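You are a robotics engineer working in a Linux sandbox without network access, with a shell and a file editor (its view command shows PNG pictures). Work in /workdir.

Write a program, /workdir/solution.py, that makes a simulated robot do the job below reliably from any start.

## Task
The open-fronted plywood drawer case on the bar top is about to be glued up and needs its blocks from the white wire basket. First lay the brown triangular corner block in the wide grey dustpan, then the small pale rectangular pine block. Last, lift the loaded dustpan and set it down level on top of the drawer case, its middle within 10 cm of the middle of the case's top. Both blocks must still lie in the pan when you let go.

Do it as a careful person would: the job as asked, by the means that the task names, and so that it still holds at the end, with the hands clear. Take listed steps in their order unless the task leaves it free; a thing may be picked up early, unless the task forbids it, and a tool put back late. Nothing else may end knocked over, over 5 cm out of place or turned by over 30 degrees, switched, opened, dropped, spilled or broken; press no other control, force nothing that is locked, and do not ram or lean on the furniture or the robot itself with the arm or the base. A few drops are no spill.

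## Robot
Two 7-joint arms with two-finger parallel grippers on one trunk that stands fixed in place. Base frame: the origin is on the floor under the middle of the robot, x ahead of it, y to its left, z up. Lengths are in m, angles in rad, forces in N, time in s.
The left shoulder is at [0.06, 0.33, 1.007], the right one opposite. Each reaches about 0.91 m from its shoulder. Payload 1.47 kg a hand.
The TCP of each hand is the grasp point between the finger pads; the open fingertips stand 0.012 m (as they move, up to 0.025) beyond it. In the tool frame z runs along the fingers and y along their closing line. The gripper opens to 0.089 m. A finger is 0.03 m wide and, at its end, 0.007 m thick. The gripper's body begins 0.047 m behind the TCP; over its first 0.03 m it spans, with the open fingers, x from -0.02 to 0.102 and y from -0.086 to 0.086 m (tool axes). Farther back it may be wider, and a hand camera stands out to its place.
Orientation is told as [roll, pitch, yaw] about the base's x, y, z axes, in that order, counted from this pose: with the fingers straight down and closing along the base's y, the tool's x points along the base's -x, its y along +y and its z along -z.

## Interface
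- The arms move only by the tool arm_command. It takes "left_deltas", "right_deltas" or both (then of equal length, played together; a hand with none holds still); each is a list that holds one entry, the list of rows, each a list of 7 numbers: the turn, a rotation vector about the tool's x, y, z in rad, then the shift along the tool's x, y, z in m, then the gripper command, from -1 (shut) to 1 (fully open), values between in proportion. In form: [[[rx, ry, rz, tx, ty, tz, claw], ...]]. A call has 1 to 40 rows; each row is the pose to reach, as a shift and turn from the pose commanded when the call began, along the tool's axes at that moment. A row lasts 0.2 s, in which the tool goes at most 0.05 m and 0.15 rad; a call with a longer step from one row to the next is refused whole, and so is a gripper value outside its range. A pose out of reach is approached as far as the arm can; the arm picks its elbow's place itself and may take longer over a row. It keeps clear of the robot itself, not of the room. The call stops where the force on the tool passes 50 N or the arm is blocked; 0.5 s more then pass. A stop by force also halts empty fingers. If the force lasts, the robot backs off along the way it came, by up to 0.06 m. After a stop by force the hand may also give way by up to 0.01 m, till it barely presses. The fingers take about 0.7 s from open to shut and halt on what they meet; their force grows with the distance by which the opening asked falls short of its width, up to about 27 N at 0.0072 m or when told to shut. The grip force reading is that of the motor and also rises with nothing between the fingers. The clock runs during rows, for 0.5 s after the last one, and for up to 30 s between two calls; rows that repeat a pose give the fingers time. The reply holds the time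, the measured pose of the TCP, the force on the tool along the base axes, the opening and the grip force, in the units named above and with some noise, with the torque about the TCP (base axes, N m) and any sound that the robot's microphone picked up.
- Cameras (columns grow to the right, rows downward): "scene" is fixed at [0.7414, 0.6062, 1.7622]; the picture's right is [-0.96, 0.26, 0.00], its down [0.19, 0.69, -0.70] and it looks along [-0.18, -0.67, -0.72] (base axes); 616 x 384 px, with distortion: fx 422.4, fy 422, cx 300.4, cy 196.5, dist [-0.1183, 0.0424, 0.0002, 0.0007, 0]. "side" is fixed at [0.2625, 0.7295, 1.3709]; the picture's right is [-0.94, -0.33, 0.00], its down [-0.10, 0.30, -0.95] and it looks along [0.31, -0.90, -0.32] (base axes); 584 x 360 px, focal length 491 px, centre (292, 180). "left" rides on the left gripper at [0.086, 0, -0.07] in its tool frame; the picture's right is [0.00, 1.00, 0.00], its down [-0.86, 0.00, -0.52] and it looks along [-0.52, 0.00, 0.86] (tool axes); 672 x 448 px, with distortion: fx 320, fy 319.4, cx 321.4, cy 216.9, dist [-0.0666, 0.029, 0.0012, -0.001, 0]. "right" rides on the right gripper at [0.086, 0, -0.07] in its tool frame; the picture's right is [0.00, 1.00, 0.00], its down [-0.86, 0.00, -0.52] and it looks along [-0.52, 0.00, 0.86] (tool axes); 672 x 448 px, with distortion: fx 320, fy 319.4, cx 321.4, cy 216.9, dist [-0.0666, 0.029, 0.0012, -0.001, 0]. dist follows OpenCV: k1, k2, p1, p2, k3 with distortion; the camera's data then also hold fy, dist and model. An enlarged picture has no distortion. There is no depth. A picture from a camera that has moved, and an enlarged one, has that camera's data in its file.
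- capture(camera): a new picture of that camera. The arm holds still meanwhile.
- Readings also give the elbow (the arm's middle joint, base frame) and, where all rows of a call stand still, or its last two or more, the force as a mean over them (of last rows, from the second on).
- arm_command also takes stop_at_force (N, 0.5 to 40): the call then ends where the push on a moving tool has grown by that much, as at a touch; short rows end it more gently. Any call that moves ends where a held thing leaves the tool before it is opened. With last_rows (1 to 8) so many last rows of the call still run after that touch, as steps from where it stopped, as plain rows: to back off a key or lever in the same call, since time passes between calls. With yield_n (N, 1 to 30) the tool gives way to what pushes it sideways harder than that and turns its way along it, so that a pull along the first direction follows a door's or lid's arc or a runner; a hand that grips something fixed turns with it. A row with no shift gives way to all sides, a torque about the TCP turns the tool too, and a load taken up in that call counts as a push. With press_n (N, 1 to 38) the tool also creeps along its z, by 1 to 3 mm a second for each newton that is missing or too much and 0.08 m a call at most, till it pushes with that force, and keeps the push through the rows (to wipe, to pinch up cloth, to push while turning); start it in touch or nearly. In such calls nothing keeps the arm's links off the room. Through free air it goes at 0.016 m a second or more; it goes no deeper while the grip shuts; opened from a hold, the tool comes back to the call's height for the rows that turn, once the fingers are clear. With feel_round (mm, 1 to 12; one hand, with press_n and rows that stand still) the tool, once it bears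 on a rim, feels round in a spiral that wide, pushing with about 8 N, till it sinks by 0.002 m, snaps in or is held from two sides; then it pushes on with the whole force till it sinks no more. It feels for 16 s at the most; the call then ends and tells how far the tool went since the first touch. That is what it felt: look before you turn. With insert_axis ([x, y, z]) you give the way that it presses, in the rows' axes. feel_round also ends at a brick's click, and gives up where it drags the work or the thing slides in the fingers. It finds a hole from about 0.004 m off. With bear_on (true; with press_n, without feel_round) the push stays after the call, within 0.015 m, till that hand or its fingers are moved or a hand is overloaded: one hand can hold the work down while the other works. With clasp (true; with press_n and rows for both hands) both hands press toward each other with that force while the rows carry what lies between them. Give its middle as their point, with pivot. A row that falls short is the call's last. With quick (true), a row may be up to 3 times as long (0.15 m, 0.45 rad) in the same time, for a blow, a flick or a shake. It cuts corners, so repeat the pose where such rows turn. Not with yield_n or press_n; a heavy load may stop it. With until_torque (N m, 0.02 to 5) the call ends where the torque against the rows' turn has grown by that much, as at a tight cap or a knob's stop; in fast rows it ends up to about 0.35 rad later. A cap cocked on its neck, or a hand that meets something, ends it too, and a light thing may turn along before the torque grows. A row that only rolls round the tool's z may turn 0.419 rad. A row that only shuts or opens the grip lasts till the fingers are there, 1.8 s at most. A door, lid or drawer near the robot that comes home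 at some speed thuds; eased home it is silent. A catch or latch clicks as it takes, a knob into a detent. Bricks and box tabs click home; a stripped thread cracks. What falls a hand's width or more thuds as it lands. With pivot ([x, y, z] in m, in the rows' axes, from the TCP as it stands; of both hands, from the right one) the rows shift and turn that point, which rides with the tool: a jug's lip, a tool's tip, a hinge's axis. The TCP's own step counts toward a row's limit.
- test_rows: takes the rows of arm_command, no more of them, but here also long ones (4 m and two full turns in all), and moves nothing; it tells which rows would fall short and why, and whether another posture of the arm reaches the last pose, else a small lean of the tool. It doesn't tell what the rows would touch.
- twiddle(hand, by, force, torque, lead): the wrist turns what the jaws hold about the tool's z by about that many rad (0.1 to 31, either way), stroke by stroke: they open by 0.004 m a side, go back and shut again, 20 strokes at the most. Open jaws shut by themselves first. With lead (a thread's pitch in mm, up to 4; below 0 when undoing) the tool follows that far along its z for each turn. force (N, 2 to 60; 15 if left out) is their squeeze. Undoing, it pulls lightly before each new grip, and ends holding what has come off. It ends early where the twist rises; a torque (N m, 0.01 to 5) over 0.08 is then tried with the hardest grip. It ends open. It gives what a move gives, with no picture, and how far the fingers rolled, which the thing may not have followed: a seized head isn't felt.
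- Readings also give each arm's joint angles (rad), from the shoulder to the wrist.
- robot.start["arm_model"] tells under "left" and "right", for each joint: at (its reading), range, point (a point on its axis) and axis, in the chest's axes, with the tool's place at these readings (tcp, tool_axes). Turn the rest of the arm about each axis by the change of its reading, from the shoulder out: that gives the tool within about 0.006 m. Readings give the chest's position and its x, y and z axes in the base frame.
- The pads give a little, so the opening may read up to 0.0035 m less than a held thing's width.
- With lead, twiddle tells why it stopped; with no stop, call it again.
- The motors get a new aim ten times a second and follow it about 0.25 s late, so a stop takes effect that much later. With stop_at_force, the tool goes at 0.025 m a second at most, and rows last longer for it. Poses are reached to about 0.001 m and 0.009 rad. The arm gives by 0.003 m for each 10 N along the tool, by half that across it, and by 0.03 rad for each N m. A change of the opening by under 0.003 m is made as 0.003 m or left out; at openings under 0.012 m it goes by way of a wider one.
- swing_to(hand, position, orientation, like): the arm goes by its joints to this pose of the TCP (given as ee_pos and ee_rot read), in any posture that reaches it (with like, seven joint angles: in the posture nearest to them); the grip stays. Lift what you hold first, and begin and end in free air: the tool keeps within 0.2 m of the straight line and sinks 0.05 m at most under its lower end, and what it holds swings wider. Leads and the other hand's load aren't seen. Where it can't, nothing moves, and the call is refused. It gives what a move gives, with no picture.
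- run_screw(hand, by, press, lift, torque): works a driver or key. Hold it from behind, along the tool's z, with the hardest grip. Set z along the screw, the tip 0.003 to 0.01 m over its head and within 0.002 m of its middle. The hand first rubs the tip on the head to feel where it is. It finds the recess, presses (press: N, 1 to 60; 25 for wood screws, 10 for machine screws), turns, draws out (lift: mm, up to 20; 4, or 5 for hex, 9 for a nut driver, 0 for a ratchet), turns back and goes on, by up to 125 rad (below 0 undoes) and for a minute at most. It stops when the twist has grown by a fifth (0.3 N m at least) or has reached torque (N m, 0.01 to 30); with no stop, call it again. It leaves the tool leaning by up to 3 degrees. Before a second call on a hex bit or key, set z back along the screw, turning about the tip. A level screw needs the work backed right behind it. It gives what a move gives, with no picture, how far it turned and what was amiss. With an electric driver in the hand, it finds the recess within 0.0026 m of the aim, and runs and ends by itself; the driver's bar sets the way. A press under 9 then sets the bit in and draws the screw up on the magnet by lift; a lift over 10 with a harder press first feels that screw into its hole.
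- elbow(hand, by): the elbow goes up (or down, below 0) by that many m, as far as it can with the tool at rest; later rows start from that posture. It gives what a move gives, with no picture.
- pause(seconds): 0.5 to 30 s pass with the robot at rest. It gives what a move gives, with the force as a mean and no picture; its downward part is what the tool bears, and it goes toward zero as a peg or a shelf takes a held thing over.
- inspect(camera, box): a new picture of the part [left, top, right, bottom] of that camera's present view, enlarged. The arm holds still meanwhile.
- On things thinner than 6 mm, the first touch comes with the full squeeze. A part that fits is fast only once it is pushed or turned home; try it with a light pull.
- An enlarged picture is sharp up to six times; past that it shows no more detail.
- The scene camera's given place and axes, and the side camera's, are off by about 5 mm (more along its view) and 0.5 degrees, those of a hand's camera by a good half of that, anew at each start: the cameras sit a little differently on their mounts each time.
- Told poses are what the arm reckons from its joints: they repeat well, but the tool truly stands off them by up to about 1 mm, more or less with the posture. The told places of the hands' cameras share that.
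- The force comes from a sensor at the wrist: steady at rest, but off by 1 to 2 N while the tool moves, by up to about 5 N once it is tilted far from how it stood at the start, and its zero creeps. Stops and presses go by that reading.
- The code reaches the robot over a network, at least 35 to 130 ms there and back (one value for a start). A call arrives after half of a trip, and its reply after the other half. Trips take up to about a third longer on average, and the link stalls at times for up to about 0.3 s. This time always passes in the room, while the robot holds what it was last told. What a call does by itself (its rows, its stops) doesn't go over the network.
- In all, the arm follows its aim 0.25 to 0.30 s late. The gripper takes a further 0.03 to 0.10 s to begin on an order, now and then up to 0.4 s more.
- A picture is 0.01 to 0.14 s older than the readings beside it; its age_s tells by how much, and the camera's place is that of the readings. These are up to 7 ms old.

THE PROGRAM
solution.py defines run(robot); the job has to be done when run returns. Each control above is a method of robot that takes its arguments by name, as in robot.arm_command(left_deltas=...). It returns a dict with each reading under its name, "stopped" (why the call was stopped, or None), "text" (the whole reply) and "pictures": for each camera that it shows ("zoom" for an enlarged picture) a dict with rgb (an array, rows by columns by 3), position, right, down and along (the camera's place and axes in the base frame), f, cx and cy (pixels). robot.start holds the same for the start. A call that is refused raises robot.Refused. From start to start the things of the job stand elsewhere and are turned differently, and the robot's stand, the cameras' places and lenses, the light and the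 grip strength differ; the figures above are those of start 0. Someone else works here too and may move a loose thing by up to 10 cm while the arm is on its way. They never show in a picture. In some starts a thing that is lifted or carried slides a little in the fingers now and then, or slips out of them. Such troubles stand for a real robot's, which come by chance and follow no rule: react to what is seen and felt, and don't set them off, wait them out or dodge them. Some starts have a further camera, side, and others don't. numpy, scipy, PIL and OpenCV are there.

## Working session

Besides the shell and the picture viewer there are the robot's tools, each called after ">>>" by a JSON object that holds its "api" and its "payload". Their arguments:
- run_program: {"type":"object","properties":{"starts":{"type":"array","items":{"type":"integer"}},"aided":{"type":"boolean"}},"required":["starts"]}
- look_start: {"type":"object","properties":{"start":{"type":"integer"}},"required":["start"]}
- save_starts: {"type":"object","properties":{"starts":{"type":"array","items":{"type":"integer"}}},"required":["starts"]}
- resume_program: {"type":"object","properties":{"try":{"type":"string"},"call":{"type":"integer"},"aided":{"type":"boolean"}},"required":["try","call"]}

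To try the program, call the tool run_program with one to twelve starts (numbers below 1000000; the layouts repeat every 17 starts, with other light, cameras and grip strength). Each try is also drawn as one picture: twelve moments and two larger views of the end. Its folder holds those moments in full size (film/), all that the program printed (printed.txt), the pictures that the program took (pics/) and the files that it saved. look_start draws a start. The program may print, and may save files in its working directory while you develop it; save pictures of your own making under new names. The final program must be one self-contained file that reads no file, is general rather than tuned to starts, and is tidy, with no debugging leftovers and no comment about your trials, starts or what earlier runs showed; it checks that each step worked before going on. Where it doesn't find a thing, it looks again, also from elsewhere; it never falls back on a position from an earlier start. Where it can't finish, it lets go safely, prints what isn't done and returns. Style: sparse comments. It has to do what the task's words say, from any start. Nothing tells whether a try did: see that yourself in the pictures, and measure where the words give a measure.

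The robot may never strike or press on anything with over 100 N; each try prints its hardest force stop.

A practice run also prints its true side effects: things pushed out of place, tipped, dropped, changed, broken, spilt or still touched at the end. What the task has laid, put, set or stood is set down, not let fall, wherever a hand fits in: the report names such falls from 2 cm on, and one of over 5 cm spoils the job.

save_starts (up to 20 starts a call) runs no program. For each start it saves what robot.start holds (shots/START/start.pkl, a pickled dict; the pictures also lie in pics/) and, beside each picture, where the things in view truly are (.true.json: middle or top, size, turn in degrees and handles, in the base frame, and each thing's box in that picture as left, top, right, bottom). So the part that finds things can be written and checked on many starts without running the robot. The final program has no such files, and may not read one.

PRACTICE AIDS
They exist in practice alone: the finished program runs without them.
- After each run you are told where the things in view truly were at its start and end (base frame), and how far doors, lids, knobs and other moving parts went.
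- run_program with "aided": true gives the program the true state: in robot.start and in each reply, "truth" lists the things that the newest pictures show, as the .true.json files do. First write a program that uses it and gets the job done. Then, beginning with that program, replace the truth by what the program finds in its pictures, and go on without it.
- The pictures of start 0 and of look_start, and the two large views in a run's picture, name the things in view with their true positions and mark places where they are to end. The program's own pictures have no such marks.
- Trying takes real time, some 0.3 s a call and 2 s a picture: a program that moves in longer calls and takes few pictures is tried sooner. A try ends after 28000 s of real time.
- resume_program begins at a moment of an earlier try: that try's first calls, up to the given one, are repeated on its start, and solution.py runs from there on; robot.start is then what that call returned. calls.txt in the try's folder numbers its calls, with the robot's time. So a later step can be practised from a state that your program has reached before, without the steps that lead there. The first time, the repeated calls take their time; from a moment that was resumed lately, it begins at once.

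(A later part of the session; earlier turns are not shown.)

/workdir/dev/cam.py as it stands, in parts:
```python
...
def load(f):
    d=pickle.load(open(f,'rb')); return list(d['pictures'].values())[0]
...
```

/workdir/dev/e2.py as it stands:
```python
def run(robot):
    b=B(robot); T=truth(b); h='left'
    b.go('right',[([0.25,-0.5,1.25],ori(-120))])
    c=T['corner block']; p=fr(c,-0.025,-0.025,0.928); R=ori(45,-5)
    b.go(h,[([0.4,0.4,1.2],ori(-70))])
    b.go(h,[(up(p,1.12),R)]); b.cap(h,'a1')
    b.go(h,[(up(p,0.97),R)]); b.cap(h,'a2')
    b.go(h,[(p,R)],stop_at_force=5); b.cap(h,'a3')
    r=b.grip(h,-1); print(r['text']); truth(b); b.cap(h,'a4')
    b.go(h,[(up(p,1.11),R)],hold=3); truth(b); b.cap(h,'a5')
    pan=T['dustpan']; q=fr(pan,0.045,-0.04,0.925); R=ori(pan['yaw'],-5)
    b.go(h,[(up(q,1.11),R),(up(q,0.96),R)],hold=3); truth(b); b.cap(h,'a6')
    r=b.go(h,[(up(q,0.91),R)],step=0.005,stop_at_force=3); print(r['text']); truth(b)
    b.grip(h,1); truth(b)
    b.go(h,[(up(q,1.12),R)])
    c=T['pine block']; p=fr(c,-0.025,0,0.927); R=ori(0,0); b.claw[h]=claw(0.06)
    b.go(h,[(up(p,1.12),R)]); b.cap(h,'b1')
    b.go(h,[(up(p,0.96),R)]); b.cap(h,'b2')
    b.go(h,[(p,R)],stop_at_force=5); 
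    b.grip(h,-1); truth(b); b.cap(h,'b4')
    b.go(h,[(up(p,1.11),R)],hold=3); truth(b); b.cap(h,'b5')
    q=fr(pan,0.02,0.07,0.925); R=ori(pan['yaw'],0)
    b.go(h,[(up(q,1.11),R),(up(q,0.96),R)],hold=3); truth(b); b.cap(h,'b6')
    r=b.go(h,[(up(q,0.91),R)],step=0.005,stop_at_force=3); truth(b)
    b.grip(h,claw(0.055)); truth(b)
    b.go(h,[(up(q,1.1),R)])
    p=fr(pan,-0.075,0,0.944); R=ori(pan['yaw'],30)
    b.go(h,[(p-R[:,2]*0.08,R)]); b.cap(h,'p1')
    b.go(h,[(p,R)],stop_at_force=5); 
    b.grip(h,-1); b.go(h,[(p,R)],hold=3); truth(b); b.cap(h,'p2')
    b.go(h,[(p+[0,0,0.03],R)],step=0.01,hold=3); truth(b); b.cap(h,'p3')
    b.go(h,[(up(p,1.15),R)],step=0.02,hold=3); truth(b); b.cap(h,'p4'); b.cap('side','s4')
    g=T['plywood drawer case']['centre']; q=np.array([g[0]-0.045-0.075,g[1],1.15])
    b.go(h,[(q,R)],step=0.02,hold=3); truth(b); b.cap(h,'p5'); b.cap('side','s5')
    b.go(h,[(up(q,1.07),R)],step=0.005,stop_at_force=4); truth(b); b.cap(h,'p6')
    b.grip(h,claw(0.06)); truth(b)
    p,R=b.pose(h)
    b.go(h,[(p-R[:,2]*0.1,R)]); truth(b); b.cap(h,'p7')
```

View /workdir/dev/m1.png

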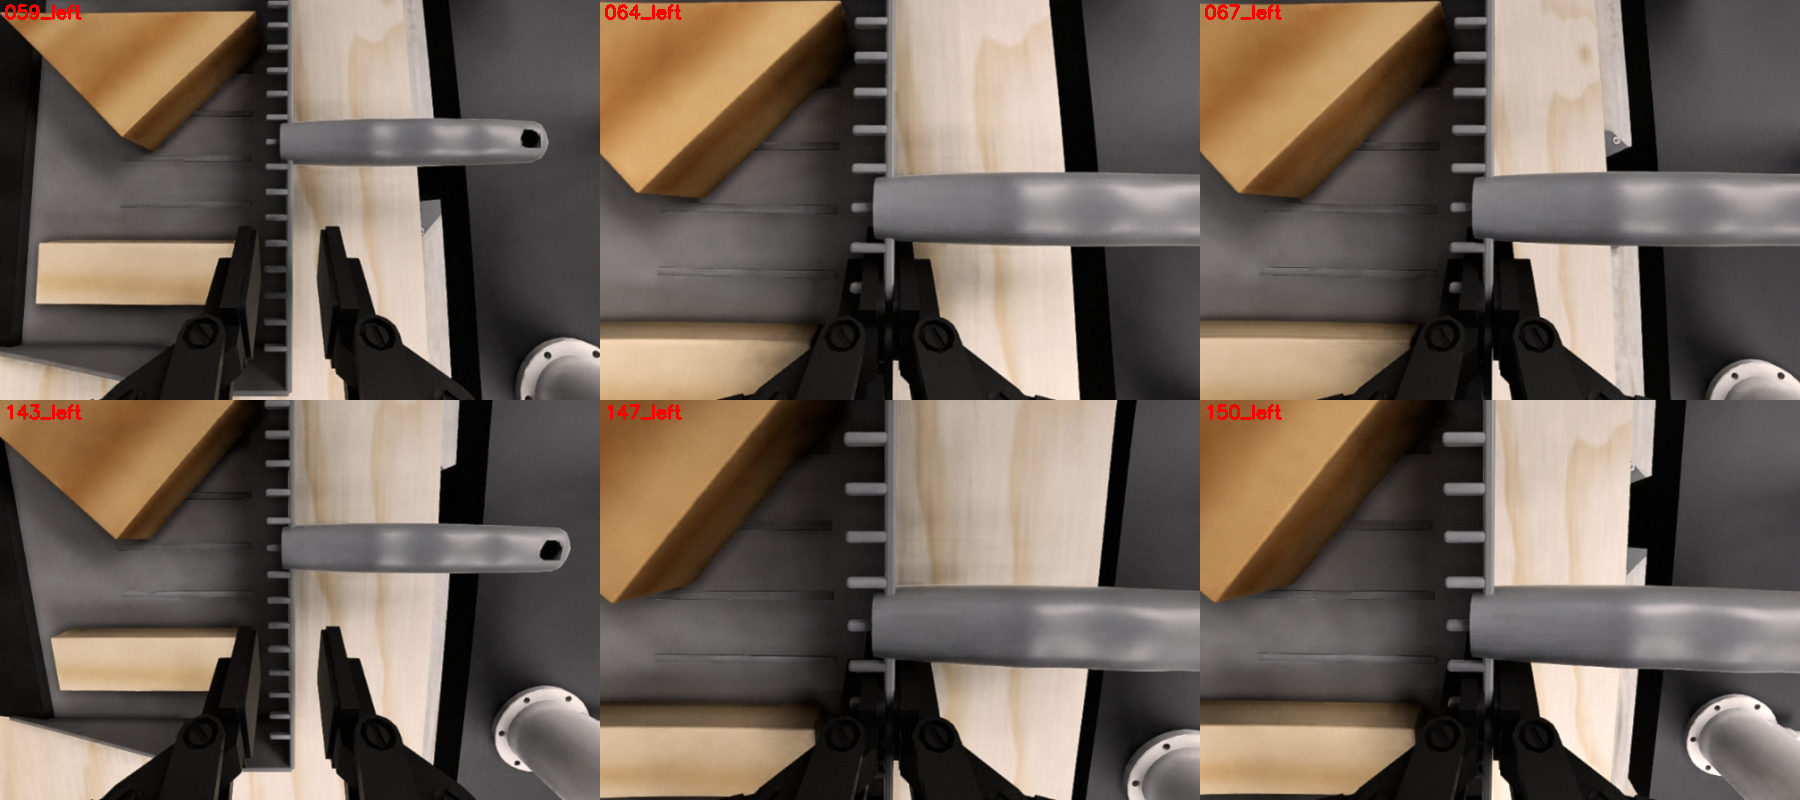

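```bash
cd /workdir; df -h . | tail -1; du -sh runs shots; mkdir -p src; cat > src/a_geometry.py <<'E'
"""Lay the corner block, then the pine block, in the dustpan and set the pan on the drawer case."""
from dataclasses import dataclass
from itertools import product

import cv2
import numpy as np
from scipy.spatial.transform import Rotation

BAR = 0.895             # height of the bar top
CRUISE = 1.15           # TCP height that clears everything on the bar
FULL_OPEN = 0.0887
CASE_HEIGHT = 0.14
SCREW_HEIGHT = 0.025    # screws may stand proud near the ends of the case's top
BASKET_FLOOR, BASKET_RIM, BASKET_TOP = 0.006, 0.154, 0.172
PAN_BACK, PAN_STRIP, PAN_LIP, PAN_SIDE = -0.043, 0.128, 0.1715, 0.1225
PAN_FLOOR, PAN_WALL, PAN_TOP = 0.003, 0.05, 0.064
HANDLE_END, HANDLE_RADIUS, HANDLE_AXIS = -0.1715, 0.011, 0.045
CORNER, PINE, PAN, BASKET, CASE = "corner block", "pine block", "dustpan", "basket", "drawer case"
HANDS = ("left", "right")


class Setback(Exception):
    """A step did not go as planned."""


# ---------------------------------------------------------------- geometry

def frame(x=0.0, y=0.0, z=0.0, yaw=0.0):
    c, s = np.cos(yaw), np.sin(yaw)
    return np.array([[c, -s, 0, x], [s, c, 0, y], [0, 0, 1, z], [0, 0, 0, 1.0]])


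def tool_pose(position, heading, tilt=0.0, roll=0.0):
    """The hand camera lies toward heading; tilt swings the fingers that way."""
    pose = frame(*position)
    pose[:3, :3] = Rotation.from_euler("ZYX", [heading, -tilt, roll]).as_matrix() * [1, -1, -1]
    return pose


def tool_angles(pose):
    return Rotation.from_matrix(pose[:3, :3] * [1, -1, -1]).as_euler("ZYX") * [1, -1, 1]


def yaw_of(pose):
    return np.arctan2(pose[..., 1, 0], pose[..., 0, 0])


def wrap(angle):
    return (angle + np.pi) % (2 * np.pi) - np.pi


def raised(pose, by):
    return frame(z=by) @ pose


def at_height(pose, z):
    pose = pose.copy()
    pose[..., 2, 3] = z
    return pose


def moved(pose, points):
    """Points (n x 2 or n x 3) of a frame, or of a stack of frames, in the parent frame."""
    k = points.shape[-1]
    return points @ np.swapaxes(pose[..., :k, :k], -1, -2) + pose[..., None, :k, 3]


def apart(a, b):
    """Distance and angle between two poses."""
    turn = Rotation.from_matrix(a[:3, :3].T @ b[:3, :3]).magnitude()
    return np.linalg.norm(a[:3, 3] - b[:3, 3]), turn


def box(x0, x1, y0, y1):
    return np.array([[x0, y0], [x1, y0], [x1, y1], [x0, y1]], float)


def along_edges(polygon, step):
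    ends = zip(polygon, np.roll(polygon, -1, axis=0))
    return np.vstack([np.linspace(a, b, int(np.linalg.norm(b - a) / step) + 1, endpoint=False)
                      for a, b in ends])


def outside(polygon, points):
    """How far points lie outside a convex, counter-clockwise polygon (below 0: inside)."""
    edges = np.roll(polygon, -1, axis=0) - polygon
    normals = edges[:, ::-1] * [1, -1] / np.linalg.norm(edges, axis=1, keepdims=True)
    return (points[..., :2] @ normals.T - (normals * polygon).sum(1)).max(-1)


OUTLINE = {
    CORNER: np.array([[-0.05, -0.05], [0.05, -0.05], [-0.05, 0.05]]),
    PINE: box(-0.0575, 0.0575, -0.0175, 0.0175),
    PAN: box(PAN_BACK, PAN_LIP, -PAN_SIDE, PAN_SIDE),
    BASKET: box(-0.1, 0.1, -0.18, 0.18),
    CASE: box(-0.2, 0.2, -0.13, 0.13),
}
HANDLE = box(HANDLE_END, PAN_BACK, -HANDLE_RADIUS, HANDLE_RADIUS)
THICKNESS = {CORNER: 0.038, PINE: 0.019}
GRIP_WIDTH = {CORNER: 0.0707, PINE: 0.035, PAN: 0.003}
OPENING = {CORNER: FULL_OPEN, PINE: 0.058, PAN: 0.028}
SOLIDS = {
    CORNER: [(OUTLINE[CORNER], THICKNESS[CORNER])],
    PINE: [(OUTLINE[PINE], THICKNESS[PINE])],
    PAN: [(box(PAN_BACK, PAN_BACK + 0.012, -PAN_SIDE, PAN_SIDE), PAN_WALL), (HANDLE, PAN_TOP),
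          (box(PAN_BACK, PAN_LIP, -PAN_SIDE, 0.003 - PAN_SIDE), PAN_WALL),
          (box(PAN_BACK, PAN_LIP, PAN_SIDE - 0.003, PAN_SIDE), PAN_WALL)],
    BASKET: [(box(-0.104, -0.097, -0.18, 0.18), BASKET_RIM), (box(0.097, 0.104, -0.18, 0.18), BASKET_RIM),
             (box(-0.1, 0.1, -0.197, -0.177), BASKET_TOP), (box(-0.1, 0.1, 0.177, 0.197), BASKET_TOP)],
    CASE: [(OUTLINE[CASE], CASE_HEIGHT)],
}


def solids(poses, names):
    """The named things as upright prisms: outline and height of the top."""
    return [(moved(poses[name], outline), poses[name][2, 3] + top)
            for name in names if name in poses for outline, top in SOLIDS[name]]


def clearance(points, radii, prisms):
    gap = np.full(points.shape[:-1], 1.0)
    for outline, top in prisms:
        gap = np.minimum(gap, np.maximum(outside(outline, points), points[..., 2] - top))
    return (gap - radii).min(-1)


def fingertip(opening):
    """How far the fingertips stand beyond the TCP; they advance on an arc as they shut."""
    return np.sqrt(0.055 ** 2 - (opening / 2 - 0.009) ** 2) - 0.03


def hand_spheres(opening):
    """Centres (tool frame) and radii of spheres that cover the hand."""
    y, tip = opening / 2, fingertip(opening)
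    limbs = [((0, -0.032, -0.069), (0, 0.032, -0.069), 0.024),
             ((0, -0.02, -0.105), (0, 0.02, -0.105), 0.036),
             ((0, 0, -0.145), (0, 0, -0.25), 0.048),
             ((-0.04, 0, -0.092), (-0.04, 0, -0.115), 0.023),
             ((0.04, 0, -0.125), (0.085, 0, -0.093), 0.009),
             ((0.092, 0, -0.084), (0.093, 0, -0.086), 0.023)]
    for s in (-1, 1):
        limbs += [((-0.012, s * (y + 0.0035), tip - 0.003), (0.012, s * (y + 0.0035), tip - 0.003), 0.004),
                  ((-0.009, s * (y + 0.007), tip - 0.018), (0.009, s * (y + 0.007), tip - 0.018), 0.007),
                  ((-0.008, s * (y + 0.009), tip - 0.04), (0.008, s * (y + 0.009), tip - 0.04), 0.009),
                  ((0, s * (y + 0.012), tip - 0.05), (0, s * (y + 0.035), tip - 0.083), 0.009)]
    spheres = np.array([[*centre, r] for a, b, r in limbs
                        for centre in np.linspace(a, b, int(np.linalg.norm(np.subtract(a, b)) / (2 * r)) + 2)])
    return spheres[:, :3], spheres[:, 3]


E
cat > src/c_arm.py <<'E'
# ---------------------------------------------------------------- arms

class Arm:
    STRETCH = 0.632     # greatest shoulder-to-wrist distance that is planned with
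    TWIST = 2.6         # greatest turn of the hand from the middle of its range

    def __init__(self, robot, name, readings):
        self.robot, self.name, self.readings = robot, name, readings
        self.shoulder = np.add(robot.start["arm_model"][name]["point"][0], robot.start["chest position"])
        self.opening = FULL_OPEN
        self.holding = None
        self.parked = False

    @property
    def pose(self):
        pose = frame(*self.readings[self.name + "_ee_pos"])
        pose[:3, :3] = Rotation.from_euler("xyz", self.readings[self.name + "_ee_rot"]).as_matrix() * [-1, 1, -1]
        return pose

    @property
    def gap(self):
        return self.readings[self.name + "_finger_gap"]

    def bearing(self, point):
        return np.arctan2(point[1] - self.shoulder[1], point[0] - self.shoulder[0])

    def wrist(self, poses):
        """Centre of the wrist and twist of the hand at these tool poses."""
        axis = poses[..., :3, 2]
        knuckle = poses[..., :3, 3] - 0.247 * axis
        outward = knuckle - self.shoulder
        outward = outward - axis * (outward * axis).sum(-1, keepdims=True)
        outward /= np.linalg.norm(outward, axis=-1, keepdims=True)
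        twist = np.arccos(np.clip((outward * poses[..., :3, 0]).sum(-1), -1, 1))
        return knuckle - 0.076 * outward, twist

    def strain(self, *poses):
        """A cost that grows toward the limits of the arm and is infinite beyond them."""
        cost = 0.0
        for pose in poses:
            wrist, twist = self.wrist(pose)
            stretch = np.linalg.norm(wrist - self.shoulder, axis=-1)
            radius = np.linalg.norm((wrist - self.shoulder)[..., :2], axis=-1)
            here = 30 * np.maximum(stretch - 0.59, 0) + np.maximum(twist - 1.6, 0) + 0.1 * twist
            possible = (stretch < self.STRETCH) & (radius > 0.17) & (twist < self.TWIST)
            cost = np.maximum(cost, np.where(possible, here, np.inf))
        return cost

    def room(self, poses, opening, prisms):
        """Least distance from the hand and wrist at these poses to the prisms."""
        centres, radii = hand_spheres(opening)
        points = np.concatenate([moved(poses, centres), self.wrist(poses)[0][..., None, :]], axis=-2)
        return clearance(points, np.append(radii, 0.06), prisms)

    def eased(self, pose):
        """The pose with the fingers swung outward as far as it takes to reach it."""
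        bearing = self.bearing(pose[:3, 3])
        axis = np.array([np.sin(bearing), -np.cos(bearing), 0])
        for swing in np.arange(0, 1.0, 0.05):
            trial = pose.copy()
            trial[:3, :3] = Rotation.from_rotvec(swing * axis).as_matrix() @ pose[:3, :3]
            if np.linalg.norm(self.wrist(trial)[0] - self.shoulder) < self.STRETCH - 0.01:
                break
        return trial

    def between(self, a, b, shares):
        """Poses on the way from a to b that turn the hand through the middle of its range."""
        ends = []
        for pose in (a, b):
            heading, tilt, roll = tool_angles(pose)
            bearing = self.bearing(pose[:3, 3])
            ends.append(np.array([*pose[:3, 3], bearing + wrap(heading - bearing), tilt, roll]))
        if abs(wrap(ends[1][3] - ends[0][3])) < 0.3:
            ends[1][3] = ends[0][3] + wrap(ends[1][3] - ends[0][3])
        return [tool_pose(v[:3], *v[3:]) for v in ends[0] + np.outer(shares, ends[1] - ends[0])]

    def path(self, waypoints, step, turn):
        poses, last = [], self.pose
        for goal in waypoints:
            probes = self.between(last, goal, np.linspace(0, 1, 9))
            need = 8 * np.max([apart(a, b) for a, b in zip(probes, probes[1:])], axis=0) / [step, turn]
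            count = int(need.max()) + 1
            poses += self.between(last, goal, np.arange(1, count + 1) / count)
            last = goal
        return poses

    def send(self, poses, **options):
        origin, rows = np.linalg.inv(self.pose), []
        claw = 2 * self.opening / FULL_OPEN - 1
        for pose in poses:
            delta = origin @ pose
            rows.append([float(v) for v in (*Rotation.from_matrix(delta[:3, :3]).as_rotvec(), *delta[:3, 3], claw)])
        reply = self.robot.arm_command(**{self.name + "_deltas": [rows]}, **options)
        self.readings.update(reply)
        return reply["stopped"]

    def move(self, *waypoints, step=0.04, turn=0.12):
        """Go through free air; raises if the arm is stopped, falls short or loses its load."""
        self.parked = False
        poses = self.path(waypoints, step, turn)
        chunk = min(40, int(2.8 / turn))
        for i in range(0, len(poses), chunk):
            stopped = self.send(poses[i:i + chunk])
            self.check_hold()
            shift, angle = apart(self.pose, poses[i:i + chunk][-1])
            if stopped or shift > 0.012 or angle > 0.08:
                raise Setback(f"the {self.name} arm did not arrive ({stopped or 'out of reach'})")

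    def feel(self, goal, force):
        """Creep toward the goal until something is touched; returns the distance left."""
        self.parked = False
        self.send(self.path([goal], 0.005, 0.05)[:40], stop_at_force=force)
        return apart(self.pose, goal)[0]

    def set_fingers(self, opening):
        self.opening = opening
        self.send([self.pose])

    def check_hold(self):
        if self.holding and self.gap < max(GRIP_WIDTH[self.holding] - 0.015, 0.001):
            lost, self.holding = self.holding, None
            raise Setback(f"the {lost} slipped out of the fingers")

    def grasp(self, name):
        self.set_fingers(0.0)
        if self.gap < 0.001 or abs(self.gap - GRIP_WIDTH[name]) > 0.005:
            self.set_fingers(OPENING[name])
            raise Setback(f"the fingers did not close well on the {name}")
        self.holding = name

    def release(self):
        opening, self.holding = OPENING[self.holding], None
        self.set_fingers(opening)

    def travel(self, goal):
        """Rise to cruising height, cross over and come straight down to the goal."""
        start = self.pose
        if apart(start, goal)[0] < 0.03 and apart(start, goal)[1] < 0.2:
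            return self.move(goal)
        ends = [self.eased(at_height(pose, CRUISE)) if pose[2, 3] < CRUISE - 0.005 else pose for pose in (start, goal)]
        self.move(*ends, goal)

    def park(self):
        if not self.parked:
            bearing = np.copysign(0.6, self.shoulder[1])
            spot = self.shoulder + [0.38 * np.cos(bearing), 0.38 * np.sin(bearing), 0.29]
            self.travel(tool_pose(spot, bearing, 0.3))
            self.parked = True


E
cat > src/d_plan.py <<'E'
# ---------------------------------------------------------------- planning

@dataclass
class Plan:
    cost: float
    arm: Arm
    grip: np.ndarray        # the tool in the frame of the thing
    goal: np.ndarray        # where the thing goes


def cheapest(plans):
    return min((p for p in plans if p and np.isfinite(p.cost)), key=lambda p: p.cost, default=None)


def tight(room, least, ample):
    return np.where(room < least, np.inf, 100 * np.maximum(ample - room, 0))


def within(poses, name, holder, margin=0.0):
    centre = moved(np.linalg.inv(poses[holder]) @ poses[name], OUTLINE[name]).mean(0)
    return outside(OUTLINE[holder], centre) < -margin


def block_grips(name):
    """Grips (tool in the block's frame) and their costs."""
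    grips, costs = [], []
    tip = fingertip(GRIP_WIDTH[name])
    for flip, tilt in product((0, np.pi), np.radians(np.arange(-25, 26, 5))):
        drop = tip * np.cos(tilt) + 0.015 * abs(np.sin(tilt))
        if name == CORNER:
            # One pad lies on the long side, the other on the right-angled edge.
            grips.append(tool_pose((-0.025, -0.025, drop + 0.005), flip - np.pi / 4, tilt))
            costs.append(2 * abs(tilt))
            continue
        for x in np.arange(-0.03, 0.031, 0.01):
            grips.append(tool_pose((x, 0, drop + 0.002), flip, tilt))
            costs.append(3 * abs(tilt) + 15 * abs(x))
    return np.array(grips), np.array(costs)


def pan_grips():
    """Grips on the back wall, the fingers leaning in under the handle, and the side of each."""
    grips, sides = [], []
    for side, tilt in product((-1, 1), np.radians(np.arange(10, 41, 5))):
        z = 0.007 + fingertip(0) * np.cos(tilt) + 0.015 * np.sin(tilt)
        y = (HANDLE_RADIUS + 0.02) / np.cos(tilt) - (HANDLE_AXIS - z) * np.tan(tilt)
        grips.append(tool_pose((PAN_BACK + 0.0015, side * y, z), -side * np.pi / 2, tilt))
        sides.append(side)
    return np.array(grips), np.array(sides)


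def backed_off(tools):
    return tools @ frame(z=-0.06)


def hover_height(poses, name):
    in_basket = BASKET in poses and within(poses, name, BASKET)
    return BAR + BASKET_TOP + 0.045 if in_basket else poses[name][2, 3] + 0.11


def spots_in_pan(poses, name, side):
    """Places for a block (pan frame) and their costs; the heavy block goes to the gripped side."""
    spots = np.array([frame(x, y, PAN_FLOOR, yaw) for x, y, yaw in product(
        np.arange(0.01, 0.111, 0.01), np.arange(-0.1, 0.101, 0.01), np.radians(np.arange(0, 360, 15)))])
    corners = moved(spots, OUTLINE[name])
    middle = corners.mean(1)
    fits = outside(box(-0.01, PAN_STRIP + 0.005, 0.016 - PAN_SIDE, PAN_SIDE - 0.016), corners).max(1) < 0
    if name == CORNER:
        fits &= (side * corners[..., 1]).min(1) > -0.02
    other = PINE if name == CORNER else CORNER
    if other in poses and within(poses, other, PAN):
        taken = moved(np.linalg.inv(poses[PAN]) @ poses[other], OUTLINE[other])
        fits &= outside(taken, moved(spots, along_edges(OUTLINE[name], 0.01))).min(1) > 0.012
    costs = 8 * middle[:, 0] - (10 if name == CORNER else 3) * side * middle[:, 1]
    return spots[fits], costs[fits]


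def plan_lay(arm, poses, name, grip, spots):
    """The best place in the pan for a block that is held with this grip."""
    goals, costs = poses[PAN] @ spots[0], spots[1]
    costs = costs + arm.strain(goals @ grip, raised(goals @ grip, 0.075))
    best = np.argsort(costs)[:min(np.isfinite(costs).sum(), 400)]
    if not len(best):
        return None
    others = solids(poses, [n for n in poses if n != name])
    costs = costs[best] + tight(arm.room(goals[best] @ grip, OPENING[name], others), 0.005, 0.014)
    return cheapest([Plan(costs.min(), arm, grip, goals[best[costs.argmin()]])])


def plan_load(arms, poses, name, side):
    """The best arm, grip and place for bringing a block into the pan."""
    grips, grip_costs = block_grips(name)
    tools = poses[name] @ grips
    others = solids(poses, [n for n in poses if n != name])
    spots = spots_in_pan(poses, name, side)
    plans = []
    for arm in arms:
        costs = (grip_costs + tight(arm.room(tools, OPENING[name], others), 0.002, 0.015)
                 + arm.strain(tools, at_height(tools, hover_height(poses, name))))
        for i in np.argsort(costs)[:min(np.isfinite(costs).sum(), 24)]:
            plan = plan_lay(arm, poses, name, grips[i], spots)
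            if plan:
                plan.cost += costs[i]
                plans.append(plan)
    return cheapest(plans)


def carry_height(poses, goal):
    """Height for the pan's underside that clears whatever lies on its way."""
    start = poses[PAN]
    reach = np.linspace(start[:3, 3], goal[:3, 3], 12)
    turns = np.linspace(0, wrap(yaw_of(goal) - yaw_of(start)), 12) + yaw_of(start)
    rim = np.vstack([along_edges(OUTLINE[PAN], 0.02), along_edges(HANDLE, 0.02)])
    swept = moved(np.array([frame(*p, yaw) for p, yaw in zip(reach, turns)]), rim)
    height = max(start[2, 3], goal[2, 3]) + 0.03
    for name, top, margin in ((CASE, CASE_HEIGHT + SCREW_HEIGHT, 0.015), (BASKET, BASKET_TOP, 0.03)):
        if name in poses and outside(moved(poses[name], OUTLINE[name]), swept).min() < margin:
            height = max(height, BAR + top + 0.025)
    return height


def plan_carry(arms, poses, goals, goal_costs, side=0):
    """The best arm, grip and goal for carrying the pan; side is where its load lies."""
    grips, sides = pan_grips()
    loaded = [n for n in (CORNER, PINE) if n in poses and within(poses, n, PAN)]
    fixed = solids(poses, [BASKET, CASE])
    plans = []
    for arm, (grip, grip_side) in product(arms, zip(grips, sides)):
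        tool = poses[PAN] @ grip
        room = min(arm.room(np.array([tool, backed_off(tool)]), OPENING[PAN], fixed).min() - 0.008,
                   arm.room(tool, OPENING[PAN], solids(poses, loaded)) + 0.01)
        cost = tight(room, 0.002, 0.015) + arm.strain(tool, backed_off(tool)) + 3 * (side == -grip_side)
        if not np.isfinite(cost):
            continue
        ends = goals @ grip
        costs = (cost + goal_costs + tight(arm.room(ends, OPENING[PAN], solids(poses, [BASKET])), 0.01, 0.02)
                 + arm.strain(ends, raised(ends, 0.05), backed_off(ends)) + 0.3 * apart_in_yaw(ends, tool))
        goal = goals[costs.argmin()]
        height = carry_height(poses, goal) + grip[2, 3]
        way = arm.between(at_height(tool, height), at_height(goal @ grip, height), np.linspace(0, 1, 7))
        plans.append(Plan(costs.min() + arm.strain(*way), arm, grip, goal))
    return cheapest(plans)


def apart_in_yaw(a, b):
    return abs(wrap(yaw_of(a) - yaw_of(b)))


def spots_on_case(case):
    """Places for the pan on the case, with its body near the middle, and their costs."""
    spots, costs = [], []
    for yaw, x, y in product(np.radians(np.arange(0, 360, 10)), (-0.02, 0, 0.02), np.arange(-0.04, 0.041, 0.01)):
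        spot = frame(x, y, CASE_HEIGHT, yaw) @ frame(x=-0.04)
        if np.linalg.norm(spot[:2, 3]) < 0.065 and abs(moved(spot, OUTLINE[PAN])[:, 0]).max() < 0.16:
            spots.append(case @ spot)
            costs.append(30 * np.hypot(x, y) + 2 * abs(np.sin(yaw)))
    return np.array(spots), np.array(costs)


def plan_delivery(arms, poses, side=0):
    return plan_carry(arms, poses, *spots_on_case(poses[CASE]), side)


def side_of(plan):
    return int(np.sign(plan.grip[1, 3]))


def plan_rest(arms, poses, blocks):
    """Cost of loading these blocks and delivering the pan from where it is, and the side to grip."""
    side = 0
    if CORNER not in blocks:
        side = int(np.sign(moved(np.linalg.inv(poses[PAN]) @ poses[CORNER], OUTLINE[CORNER]).mean(0)[1]))
    delivery = plan_delivery(arms, poses, side)
    if not delivery:
        return np.inf, 0
    cost, poses = delivery.cost, dict(poses)
    for name in blocks:
        plan = plan_load(arms, poses, name, side_of(delivery))
        if not plan:
            return np.inf, 0
        cost, poses[name] = cost + plan.cost, plan.goal
    return cost, side_of(delivery)


def with_pan_at(poses, goal):
    shift = goal @ np.linalg.inv(poses[PAN])
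    riders = [PAN] + [n for n in (CORNER, PINE) if n in poses and within(poses, n, PAN)]
    return {name: shift @ pose if name in riders else pose for name, pose in poses.items()}


def plan_shift(arms, poses, blocks, clutter):
    """Move the pan to a bare spot on the bar from which the rest of the job is in reach."""
    pan = poses[PAN]
    spots = np.array([frame(pan[0, 3] + x, pan[1, 3] + y, BAR, yaw_of(pan) + turn) for x, y, turn in product(
        np.arange(-0.16, 0.161, 0.02), np.arange(-0.4, 0.401, 0.02), np.radians(np.arange(-90, 91, 15)))])
    body = moved(spots, OUTLINE[PAN]).mean(1)
    targets = [poses[name][:2, 3] for name in blocks] or [poses[CASE][:2, 3]]
    shoulder = min((arm.shoulder[:2] for arm in arms), key=lambda s: max(np.linalg.norm(t - s) for t in targets))
    costs = (np.linalg.norm(spots[:, :2, 3] - pan[:2, 3], axis=1) + 0.1 * apart_in_yaw(spots, pan)
             + 4 * np.maximum(np.linalg.norm(body - shoulder, axis=1) - 0.62, 0))
    rim = moved(spots, np.vstack([along_edges(OUTLINE[PAN], 0.03), along_edges(HANDLE, 0.03)]))
    loose = [n for n in blocks if not within(poses, n, PAN)]
    for name in [BASKET, CASE] + loose:
        costs[outside(moved(poses[name], OUTLINE[name]), rim).min(1) < (0.05 if name == BASKET else 0.03)] = np.inf
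    tried = []
    for i in np.argsort(costs)[:np.isfinite(costs).sum()]:
        if any(apart(spots[i], t)[0] < 0.05 and apart(spots[i], t)[1] < 0.3 for t in tried):
            continue
        if (outside(moved(spots[i], OUTLINE[PAN]), clutter) < 0.01).any():
            continue
        plan = plan_carry(arms, poses, spots[i][None], 0.0)
        if plan and np.isfinite(plan_rest(arms, with_pan_at(poses, spots[i]), blocks)[0]):
            return plan
        tried.append(spots[i])
        if len(tried) >= 25:
            break
    return None


E
cat > dev/offplan.py <<'E'
import sys, time, pickle, json, glob, types
import numpy as np
src=''.join(open(f'/workdir/src/{n}.py').read() for n in ('a_geometry','c_arm','d_plan'))
exec(src)
NAMES={'corner block':CORNER,'pine block':PINE,'dustpan':PAN,'freezer basket':BASKET,'plywood drawer case':CASE}
def true_poses(things):
    return {NAMES[t['name']]:frame(t['centre'][0],t['centre'][1],t['foot_top_z'][0],np.radians(t['yaw'])) for t in things if t['name'] in NAMES}
def d(p):
    if p is None: return None
    return f"{p.arm.name} cost {p.cost:.2f} grip {np.round(p.grip[:3,3],3)} {np.round(np.degrees(tool_angles(p.grip)))} goal {np.round(p.goal[:3,3],3)} {np.degrees(yaw_of(p.goal)):.0f}"
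for s in [0,1,2,3,4,5,6,7,8,9,10,12,13,14,15,16]:
    st=pickle.load(open(f'shots/{s}/start.pkl','rb')); P={}
    for f in glob.glob(f'shots/{s}/pics/*.true.json'): P.update(true_poses(json.load(open(f))['things']))
    if BASKET not in P: P[BASKET]=frame(0.45,0.56,BAR)
    rb=types.SimpleNamespace(start=st); arms=[Arm(rb,h,st) for h in HANDS]
    t=time.time(); c,side=plan_rest(arms,P,[CORNER,PINE]); print('==',s,round(float(c),2),side,round(time.time()-t,2))
    if not np.isfinite(c):
        edge=P[BASKET][0,3]-0.15
        cl=np.array([[edge,y] for y in np.arange(-1,1,0.01)])
        t=time.time(); p=plan_shift(arms,P,[CORNER,PINE],cl); print('  shift',np.round(P[PAN][:2,3],3),round(np.degrees(yaw_of(P[PAN]))),d(p),round(time.time()-t,2))
        if not p: continue
        P=with_pan_at(P,p.goal); c,side=plan_rest(arms,P,[CORNER,PINE])
    for n in (CORNER,PINE):
        p=plan_load(arms,P,n,side); print('  ',n,d(p)); P[n]=p.goal
    print('   deliver',d(plan_delivery(arms,P,side)))
E
python3 dev/offplan.py
```

```text
/dev/vda        252G  1.6G   80G   2% /
135M	runs
73M	shots
== 0 inf 0 0.28
  shift [ 0.523 -0.42 ] 74 right cost 1.65 grip [-0.041  0.029  0.033] [-90.  10.  -0.] goal [ 0.463 -0.2    0.895] -1 1.18
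   corner block left cost 1.73 grip [-0.025 -0.025  0.028] [-45.  25.  -0.] goal [ 0.532 -0.231  0.898] -1
   pine block left cost 2.79 grip [0.    0.    0.029] [ 0. 15.  0.] goal [ 0.534 -0.141  0.898] -31
   deliver right cost 4.06 grip [-0.041 -0.032  0.035] [90. 40. -0.] goal [ 0.828 -0.064  1.035] -77
== 1 6.11 -1 0.25
   corner block right cost 0.28 grip [-0.025 -0.025  0.026] [135. -10.   0.] goal [ 0.358 -0.527  0.898] 175
   pine block right cost 2.37 grip [-0.02   0.     0.028] [0. 5. 0.] goal [ 0.485 -0.495  0.898] -50
   deliver right cost 3.45 grip [-0.041 -0.029  0.035] [90. 20.  0.] goal [ 0.79  -0.413  1.035] -83
== 2 4.51 1 0.29
   corner block left cost 0.28 grip [-0.025 -0.025  0.023] [135.  -0.   0.] goal [ 0.429 -0.075  0.898] 109
   pine block left cost 2.26 grip [-0.03   0.     0.026] [ 0. -0.  0.] goal [ 0.559 -0.076  0.898] -56
   deliver right cost 1.97 grip [-0.041  0.032  0.035] [-90.  40.   0.] goal [ 0.85  -0.147  1.035] 76
== 3 3.11 -1 0.36
   corner block left cost 0.27 grip [-0.025 -0.025  0.026] [135. -10.   0.] goal [0.408 0.007 0.898] -175
   pine block left cost 2.32 grip [-0.02   0.     0.028] [0. 5. 0.] goal [0.526 0.061 0.898] -40
   deliver left cost 0.52 grip [-0.041 -0.032  0.035] [90. 40. -0.] goal [0.827 0.135 1.035] -88
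== 4 4.49 -1 0.37
   corner block left cost 0.39 grip [-0.025 -0.025  0.026] [135. -10.   0.] goal [ 0.484 -0.003  0.898] -107
   pine block left cost 2.21 grip [-0.03   0.     0.026] [ 0. -0.  0.] goal [0.477 0.107 0.898] -32
   deliver left cost 1.90 grip [-0.041 -0.032  0.035] [90. 40. -0.] goal [0.822 0.211 1.035] -86
== 5 inf 0 0.15
  shift [ 0.507 -0.092] -83 right cost 0.77 grip [-0.041 -0.029  0.033] [90. 10.  0.] goal [ 0.427 -0.132  0.895] 7 1.7
   corner block left cost 0.60 grip [-0.025 -0.025  0.025] [135.  -5.  -0.] goal [ 0.487 -0.125  0.898] -113
   pine block left cost 3.07 grip [0.    0.    0.029] [ 0. 15.  0.] goal [ 0.494 -0.184  0.898] -8
   deliver right cost 4.18 grip [-0.041  0.031  0.035] [-90.  35.  -0.] goal [ 0.84  -0.116  1.035] 88
== 6 6.27 1 0.26
   corner block left cost 0.50 grip [-0.025 -0.025  0.025] [135.  -5.  -0.] goal [ 0.401 -0.145  0.898] 175
   pine block left cost 2.22 grip [-0.02   0.     0.028] [0. 5. 0.] goal [ 0.53  -0.132  0.898] -50
   deliver right cost 3.78 grip [-0.041  0.03   0.036] [-90.  30.   0.] goal [ 0.841 -0.234  1.035] 84
== 7 7.6 1 0.22
   corner block left cost 1.06 grip [-0.025 -0.025  0.023] [135.  -0.   0.] goal [ 0.421 -0.183  0.898] 152
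   pine block left cost 3.59 grip [0.    0.    0.029] [ 0. 15.  0.] goal [ 0.537 -0.21   0.898] -73
   deliver right cost 3.09 grip [-0.041  0.03   0.035] [-90.  25.   0.] goal [ 0.801 -0.23   1.035] 69
== 8 7.91 1 0.2
   corner block left cost 1.82 grip [-0.025 -0.025  0.026] [135.  10.   0.] goal [ 0.45  -0.208  0.898] 165
   pine block left cost 4.03 grip [0.01 0.   0.03] [ 0. 20.  0.] goal [ 0.57  -0.208  0.898] -60
   deliver right cost 2.06 grip [-0.041  0.032  0.035] [-90.  40.   0.] goal [ 0.851 -0.107  1.035] 87
== 9 7.37 1 0.25
   corner block left cost 2.12 grip [-0.025 -0.025  0.028] [-45.  25.  -0.] goal [ 0.482 -0.238  0.898] 21
   pine block left cost 2.16 grip [0.    0.    0.029] [ 0. 15.  0.] goal [ 0.507 -0.185  0.898] -54
   deliver right cost 3.10 grip [-0.041  0.032  0.035] [-90.  40.   0.] goal [ 0.876 -0.22   1.035] 92
== 10 inf 0 0.13
  shift [ 0.57  -0.378] 90 None 6.24
== 12 4.01 1 0.37
   corner block left cost 0.67 grip [-0.025 -0.025  0.026] [135. -10.   0.] goal [0.492 0.005 0.898] -143
   pine block left cost 2.25 grip [-0.03   0.     0.026] [ 0. -0.  0.] goal [ 0.491 -0.065  0.898] -23
   deliver left cost 1.72 grip [-0.041  0.032  0.035] [-90.  40.   0.] goal [0.831 0.203 1.035] 84
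== 13 9.74 1 0.2
   corner block left cost 1.75 grip [-0.025 -0.025  0.028] [-45.  25.  -0.] goal [ 0.494 -0.245  0.898] -26
   pine block left cost 4.82 grip [0.02 0.   0.03] [ 0. 25.  0.] goal [ 0.543 -0.232  0.898] -56
   deliver right cost 3.17 grip [-0.041  0.031  0.035] [-90.  35.  -0.] goal [ 0.858 -0.268  1.035] 72
== 14 inf 0 0.13
  shift [ 0.533 -0.248] -65 right cost 0.57 grip [-0.041 -0.029  0.033] [90. 10.  0.] goal [ 0.473 -0.168  0.895] -5 0.86
   corner block left cost 1.66 grip [-0.025 -0.025  0.028] [-45.  25.  -0.] goal [ 0.55  -0.205  0.898] -5
   pine block left cost 2.88 grip [-0.03   0.     0.026] [ 0. -0.  0.] goal [ 0.527 -0.123  0.898] -35
   deliver right cost 3.37 grip [-0.041 -0.032  0.035] [90. 40. -0.] goal [ 0.878 -0.184  1.035] -75
== 15 3.46 1 0.29
   corner block right cost 0.60 grip [-0.025 -0.025  0.026] [135. -10.   0.] goal [ 0.47  -0.453  0.898] -143
   pine block right cost 2.24 grip [-0.03   0.     0.026] [ 0. -0.  0.] goal [ 0.469 -0.523  0.898] -23
   deliver right cost 1.25 grip [-0.041  0.032  0.035] [-90.  40.   0.] goal [ 0.792 -0.38   1.035] 82
== 16 inf 0 0.29
  shift [ 0.453 -0.199] -100 right cost 0.75 grip [-0.041 -0.029  0.033] [90. 10.  0.] goal [ 0.433 -0.179  0.895] -10 1.46
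   corner block left cost 1.62 grip [-0.025 -0.025  0.027] [-45.  20.   0.] goal [ 0.497 -0.221  0.898] -10
   pine block left cost 2.71 grip [0.    0.    0.029] [ 0. 15.  0.] goal [ 0.519 -0.153  0.898] -85
   deliver right cost 0.97 grip [-0.041 -0.032  0.035] [90. 40. -0.] goal [ 0.812 -0.124  1.035] -77
```

```bash
cd /workdir; cat > dev/dbg.py <<'E'
exec(open('dev/offplan.py').read().split('for s in [0')[0])
for s in (5,16,10):
    st=pickle.load(open(f'shots/{s}/start.pkl','rb')); P={}
    for f in glob.glob(f'shots/{s}/pics/*.true.json'): P.update(true_poses(json.load(open(f))['things']))
    rb=types.SimpleNamespace(start=st); arms=[Arm(rb,h,st) for h in HANDS]
    if s==10: P[PAN]=frame(0.49,-0.26,BAR,np.pi/2)
    p=plan_delivery(arms,P); print(s,d(p))
    for side in (-1,1):
        Q=dict(P)
        for n in (CORNER,PINE):
            p=plan_load(arms,Q,n,side); print('  ',side,n,d(p))
            if not p: break
            Q[n]=p.goal
            print(np.round(moved(np.linalg.inv(P[PAN])@p.goal,OUTLINE[n]),3).tolist(), len(spots_in_pan(Q,PINE,side)[0]))
    print([ (np.round(np.degrees(tool_angles(g))[:2]).tolist(),round(g[0,3],2),round(float(r),3)) for g,r in zip(block_grips(PINE)[0],arms[0].room(P[PINE]@block_grips(PINE)[0],OPENING[PINE],solids(P,[BASKET]))) if r>0.002])
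E
python3 dev/dbg.py
```

```text
5 None
   -1 corner block left cost 0.61 grip [-0.025 -0.025  0.025] [135.  -5.  -0.] goal [ 0.486 -0.165  0.898] -83
[[0.02, -0.08], [0.12, -0.08], [0.02, 0.02]] 84
   -1 pine block left cost 4.21 grip [0.02 0.   0.03] [ 0. 25.  0.] goal [ 0.565 -0.155  0.898] -98
[[0.01, 0.048], [0.121, 0.018], [0.13, 0.052], [0.019, 0.082]] 84
   1 corner block left cost 1.74 grip [-0.025 -0.025  0.025] [135.  -5.  -0.] goal [ 0.554 -0.147  0.898] -83
[[0.01, -0.01], [0.11, -0.01], [0.01, 0.09]] 46
   1 pine block left cost 3.04 grip [-0.02   0.     0.028] [0. 5. 0.] goal [ 0.445 -0.16   0.898] -98
[[-0.0, -0.072], [0.111, -0.102], [0.12, -0.068], [0.009, -0.038]] 46
[([0.0, -5.0], np.float64(-0.03), 0.003), ([0.0, -0.0], np.float64(-0.03), 0.005), ([0.0, 5.0], np.float64(-0.02), 0.005), ([0.0, 10.0], np.float64(-0.01), 0.006), ([0.0, 15.0], np.float64(0.0), 0.005), ([0.0, 20.0], np.float64(0.01), 0.005), ([0.0, 25.0], np.float64(0.02), 0.005), ([180.0, -5.0], np.float64(0.03), 0.005), ([180.0, -0.0], np.float64(0.02), 0.002), ([180.0, -0.0], np.float64(0.03), 0.003), ([180.0, 5.0], np.float64(0.02), 0.003), ([180.0, 10.0], np.float64(0.01), 0.003), ([180.0, 15.0], np.float64(0.0), 0.004), ([180.0, 20.0], np.float64(-0.01), 0.006), ([180.0, 25.0], np.float64(-0.02), 0.006)]
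16 right cost 0.66 grip [-0.041 -0.032  0.035] [90. 40. -0.] goal [ 0.812 -0.124  1.035] -77
   -1 corner block left cost 1.35 grip [-0.025 -0.025  0.025] [135.  -5.  -0.] goal [ 0.413 -0.253  0.898] -100
[[0.01, -0.08], [0.11, -0.08], [0.01, 0.02]] 128
   -1 pine block None
   1 corner block left cost 2.20 grip [-0.025 -0.025  0.028] [-45.  25.  -0.] goal [ 0.494 -0.257  0.898] -10
[[0.1, -0.0], [0.1, 0.1], [-0.0, -0.0]] 72
   1 pine block left cost 2.68 grip [0.    0.    0.029] [ 0. 15.  0.] goal [ 0.385 -0.238  0.898] -70
[[0.009, -0.104], [0.109, -0.046], [0.091, -0.016], [-0.009, -0.074]] 72
[([0.0, -5.0], np.float64(-0.03), 0.005), ([0.0, -0.0], np.float64(-0.03), 0.003), ([0.0, 5.0], np.float64(-0.02), 0.003), ([0.0, 10.0], np.float64(-0.01), 0.004), ([0.0, 15.0], np.float64(0.0), 0.005), ([0.0, 20.0], np.float64(0.01), 0.006), ([0.0, 25.0], np.float64(0.02), 0.007), ([180.0, -5.0], np.float64(0.03), 0.003), ([180.0, -0.0], np.float64(0.03), 0.005), ([180.0, 5.0], np.float64(0.02), 0.005), ([180.0, 10.0], np.float64(0.01), 0.005), ([180.0, 15.0], np.float64(0.0), 0.006), ([180.0, 20.0], np.float64(-0.01), 0.005), ([180.0, 25.0], np.float64(-0.02), 0.005)]
10 None
   -1 corner block left cost 1.99 grip [-0.025 -0.025  0.028] [-45.  25.  -0.] goal [ 0.54  -0.21   0.898] -0
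[[-0.0, -0.0], [-0.0, -0.1], [0.1, -0.0]] 72
   -1 pine block left cost 2.61 grip [0.    0.    0.029] [ 0. 15.  0.] goal [ 0.43  -0.21   0.898] -60
[[0.091, 0.104], [-0.009, 0.046], [0.009, 0.016], [0.109, 0.074]] 72
   1 corner block left cost 1.44 grip [-0.025 -0.025  0.027] [135. -15.   0.] goal [ 0.47  -0.2    0.898] -75
[[0.095, 0.081], [-0.001, 0.055], [0.121, -0.015]] 104
   1 pine block left cost 3.63 grip [0.    0.    0.029] [ 0. 15.  0.] goal [ 0.55  -0.21   0.898] -60
[[0.091, -0.016], [-0.009, -0.074], [0.009, -0.104], [0.109, -0.046]] 104
[([0.0, -5.0], np.float64(-0.03), 0.004), ([0.0, -0.0], np.float64(-0.03), 0.004), ([0.0, 5.0], np.float64(-0.02), 0.004), ([0.0, 10.0], np.float64(-0.01), 0.005), ([0.0, 15.0], np.float64(0.0), 0.006), ([0.0, 20.0], np.float64(0.01), 0.006), ([0.0, 25.0], np.float64(0.02), 0.006), ([180.0, -5.0], np.float64(0.03), 0.004), ([180.0, -0.0], np.float64(0.03), 0.004), ([180.0, 5.0], np.float64(0.02), 0.004), ([180.0, 10.0], np.float64(0.01), 0.005), ([180.0, 15.0], np.float64(0.0), 0.006), ([180.0, 20.0], np.float64(-0.01), 0.006), ([180.0, 25.0], np.float64(-0.02), 0.006)]
```

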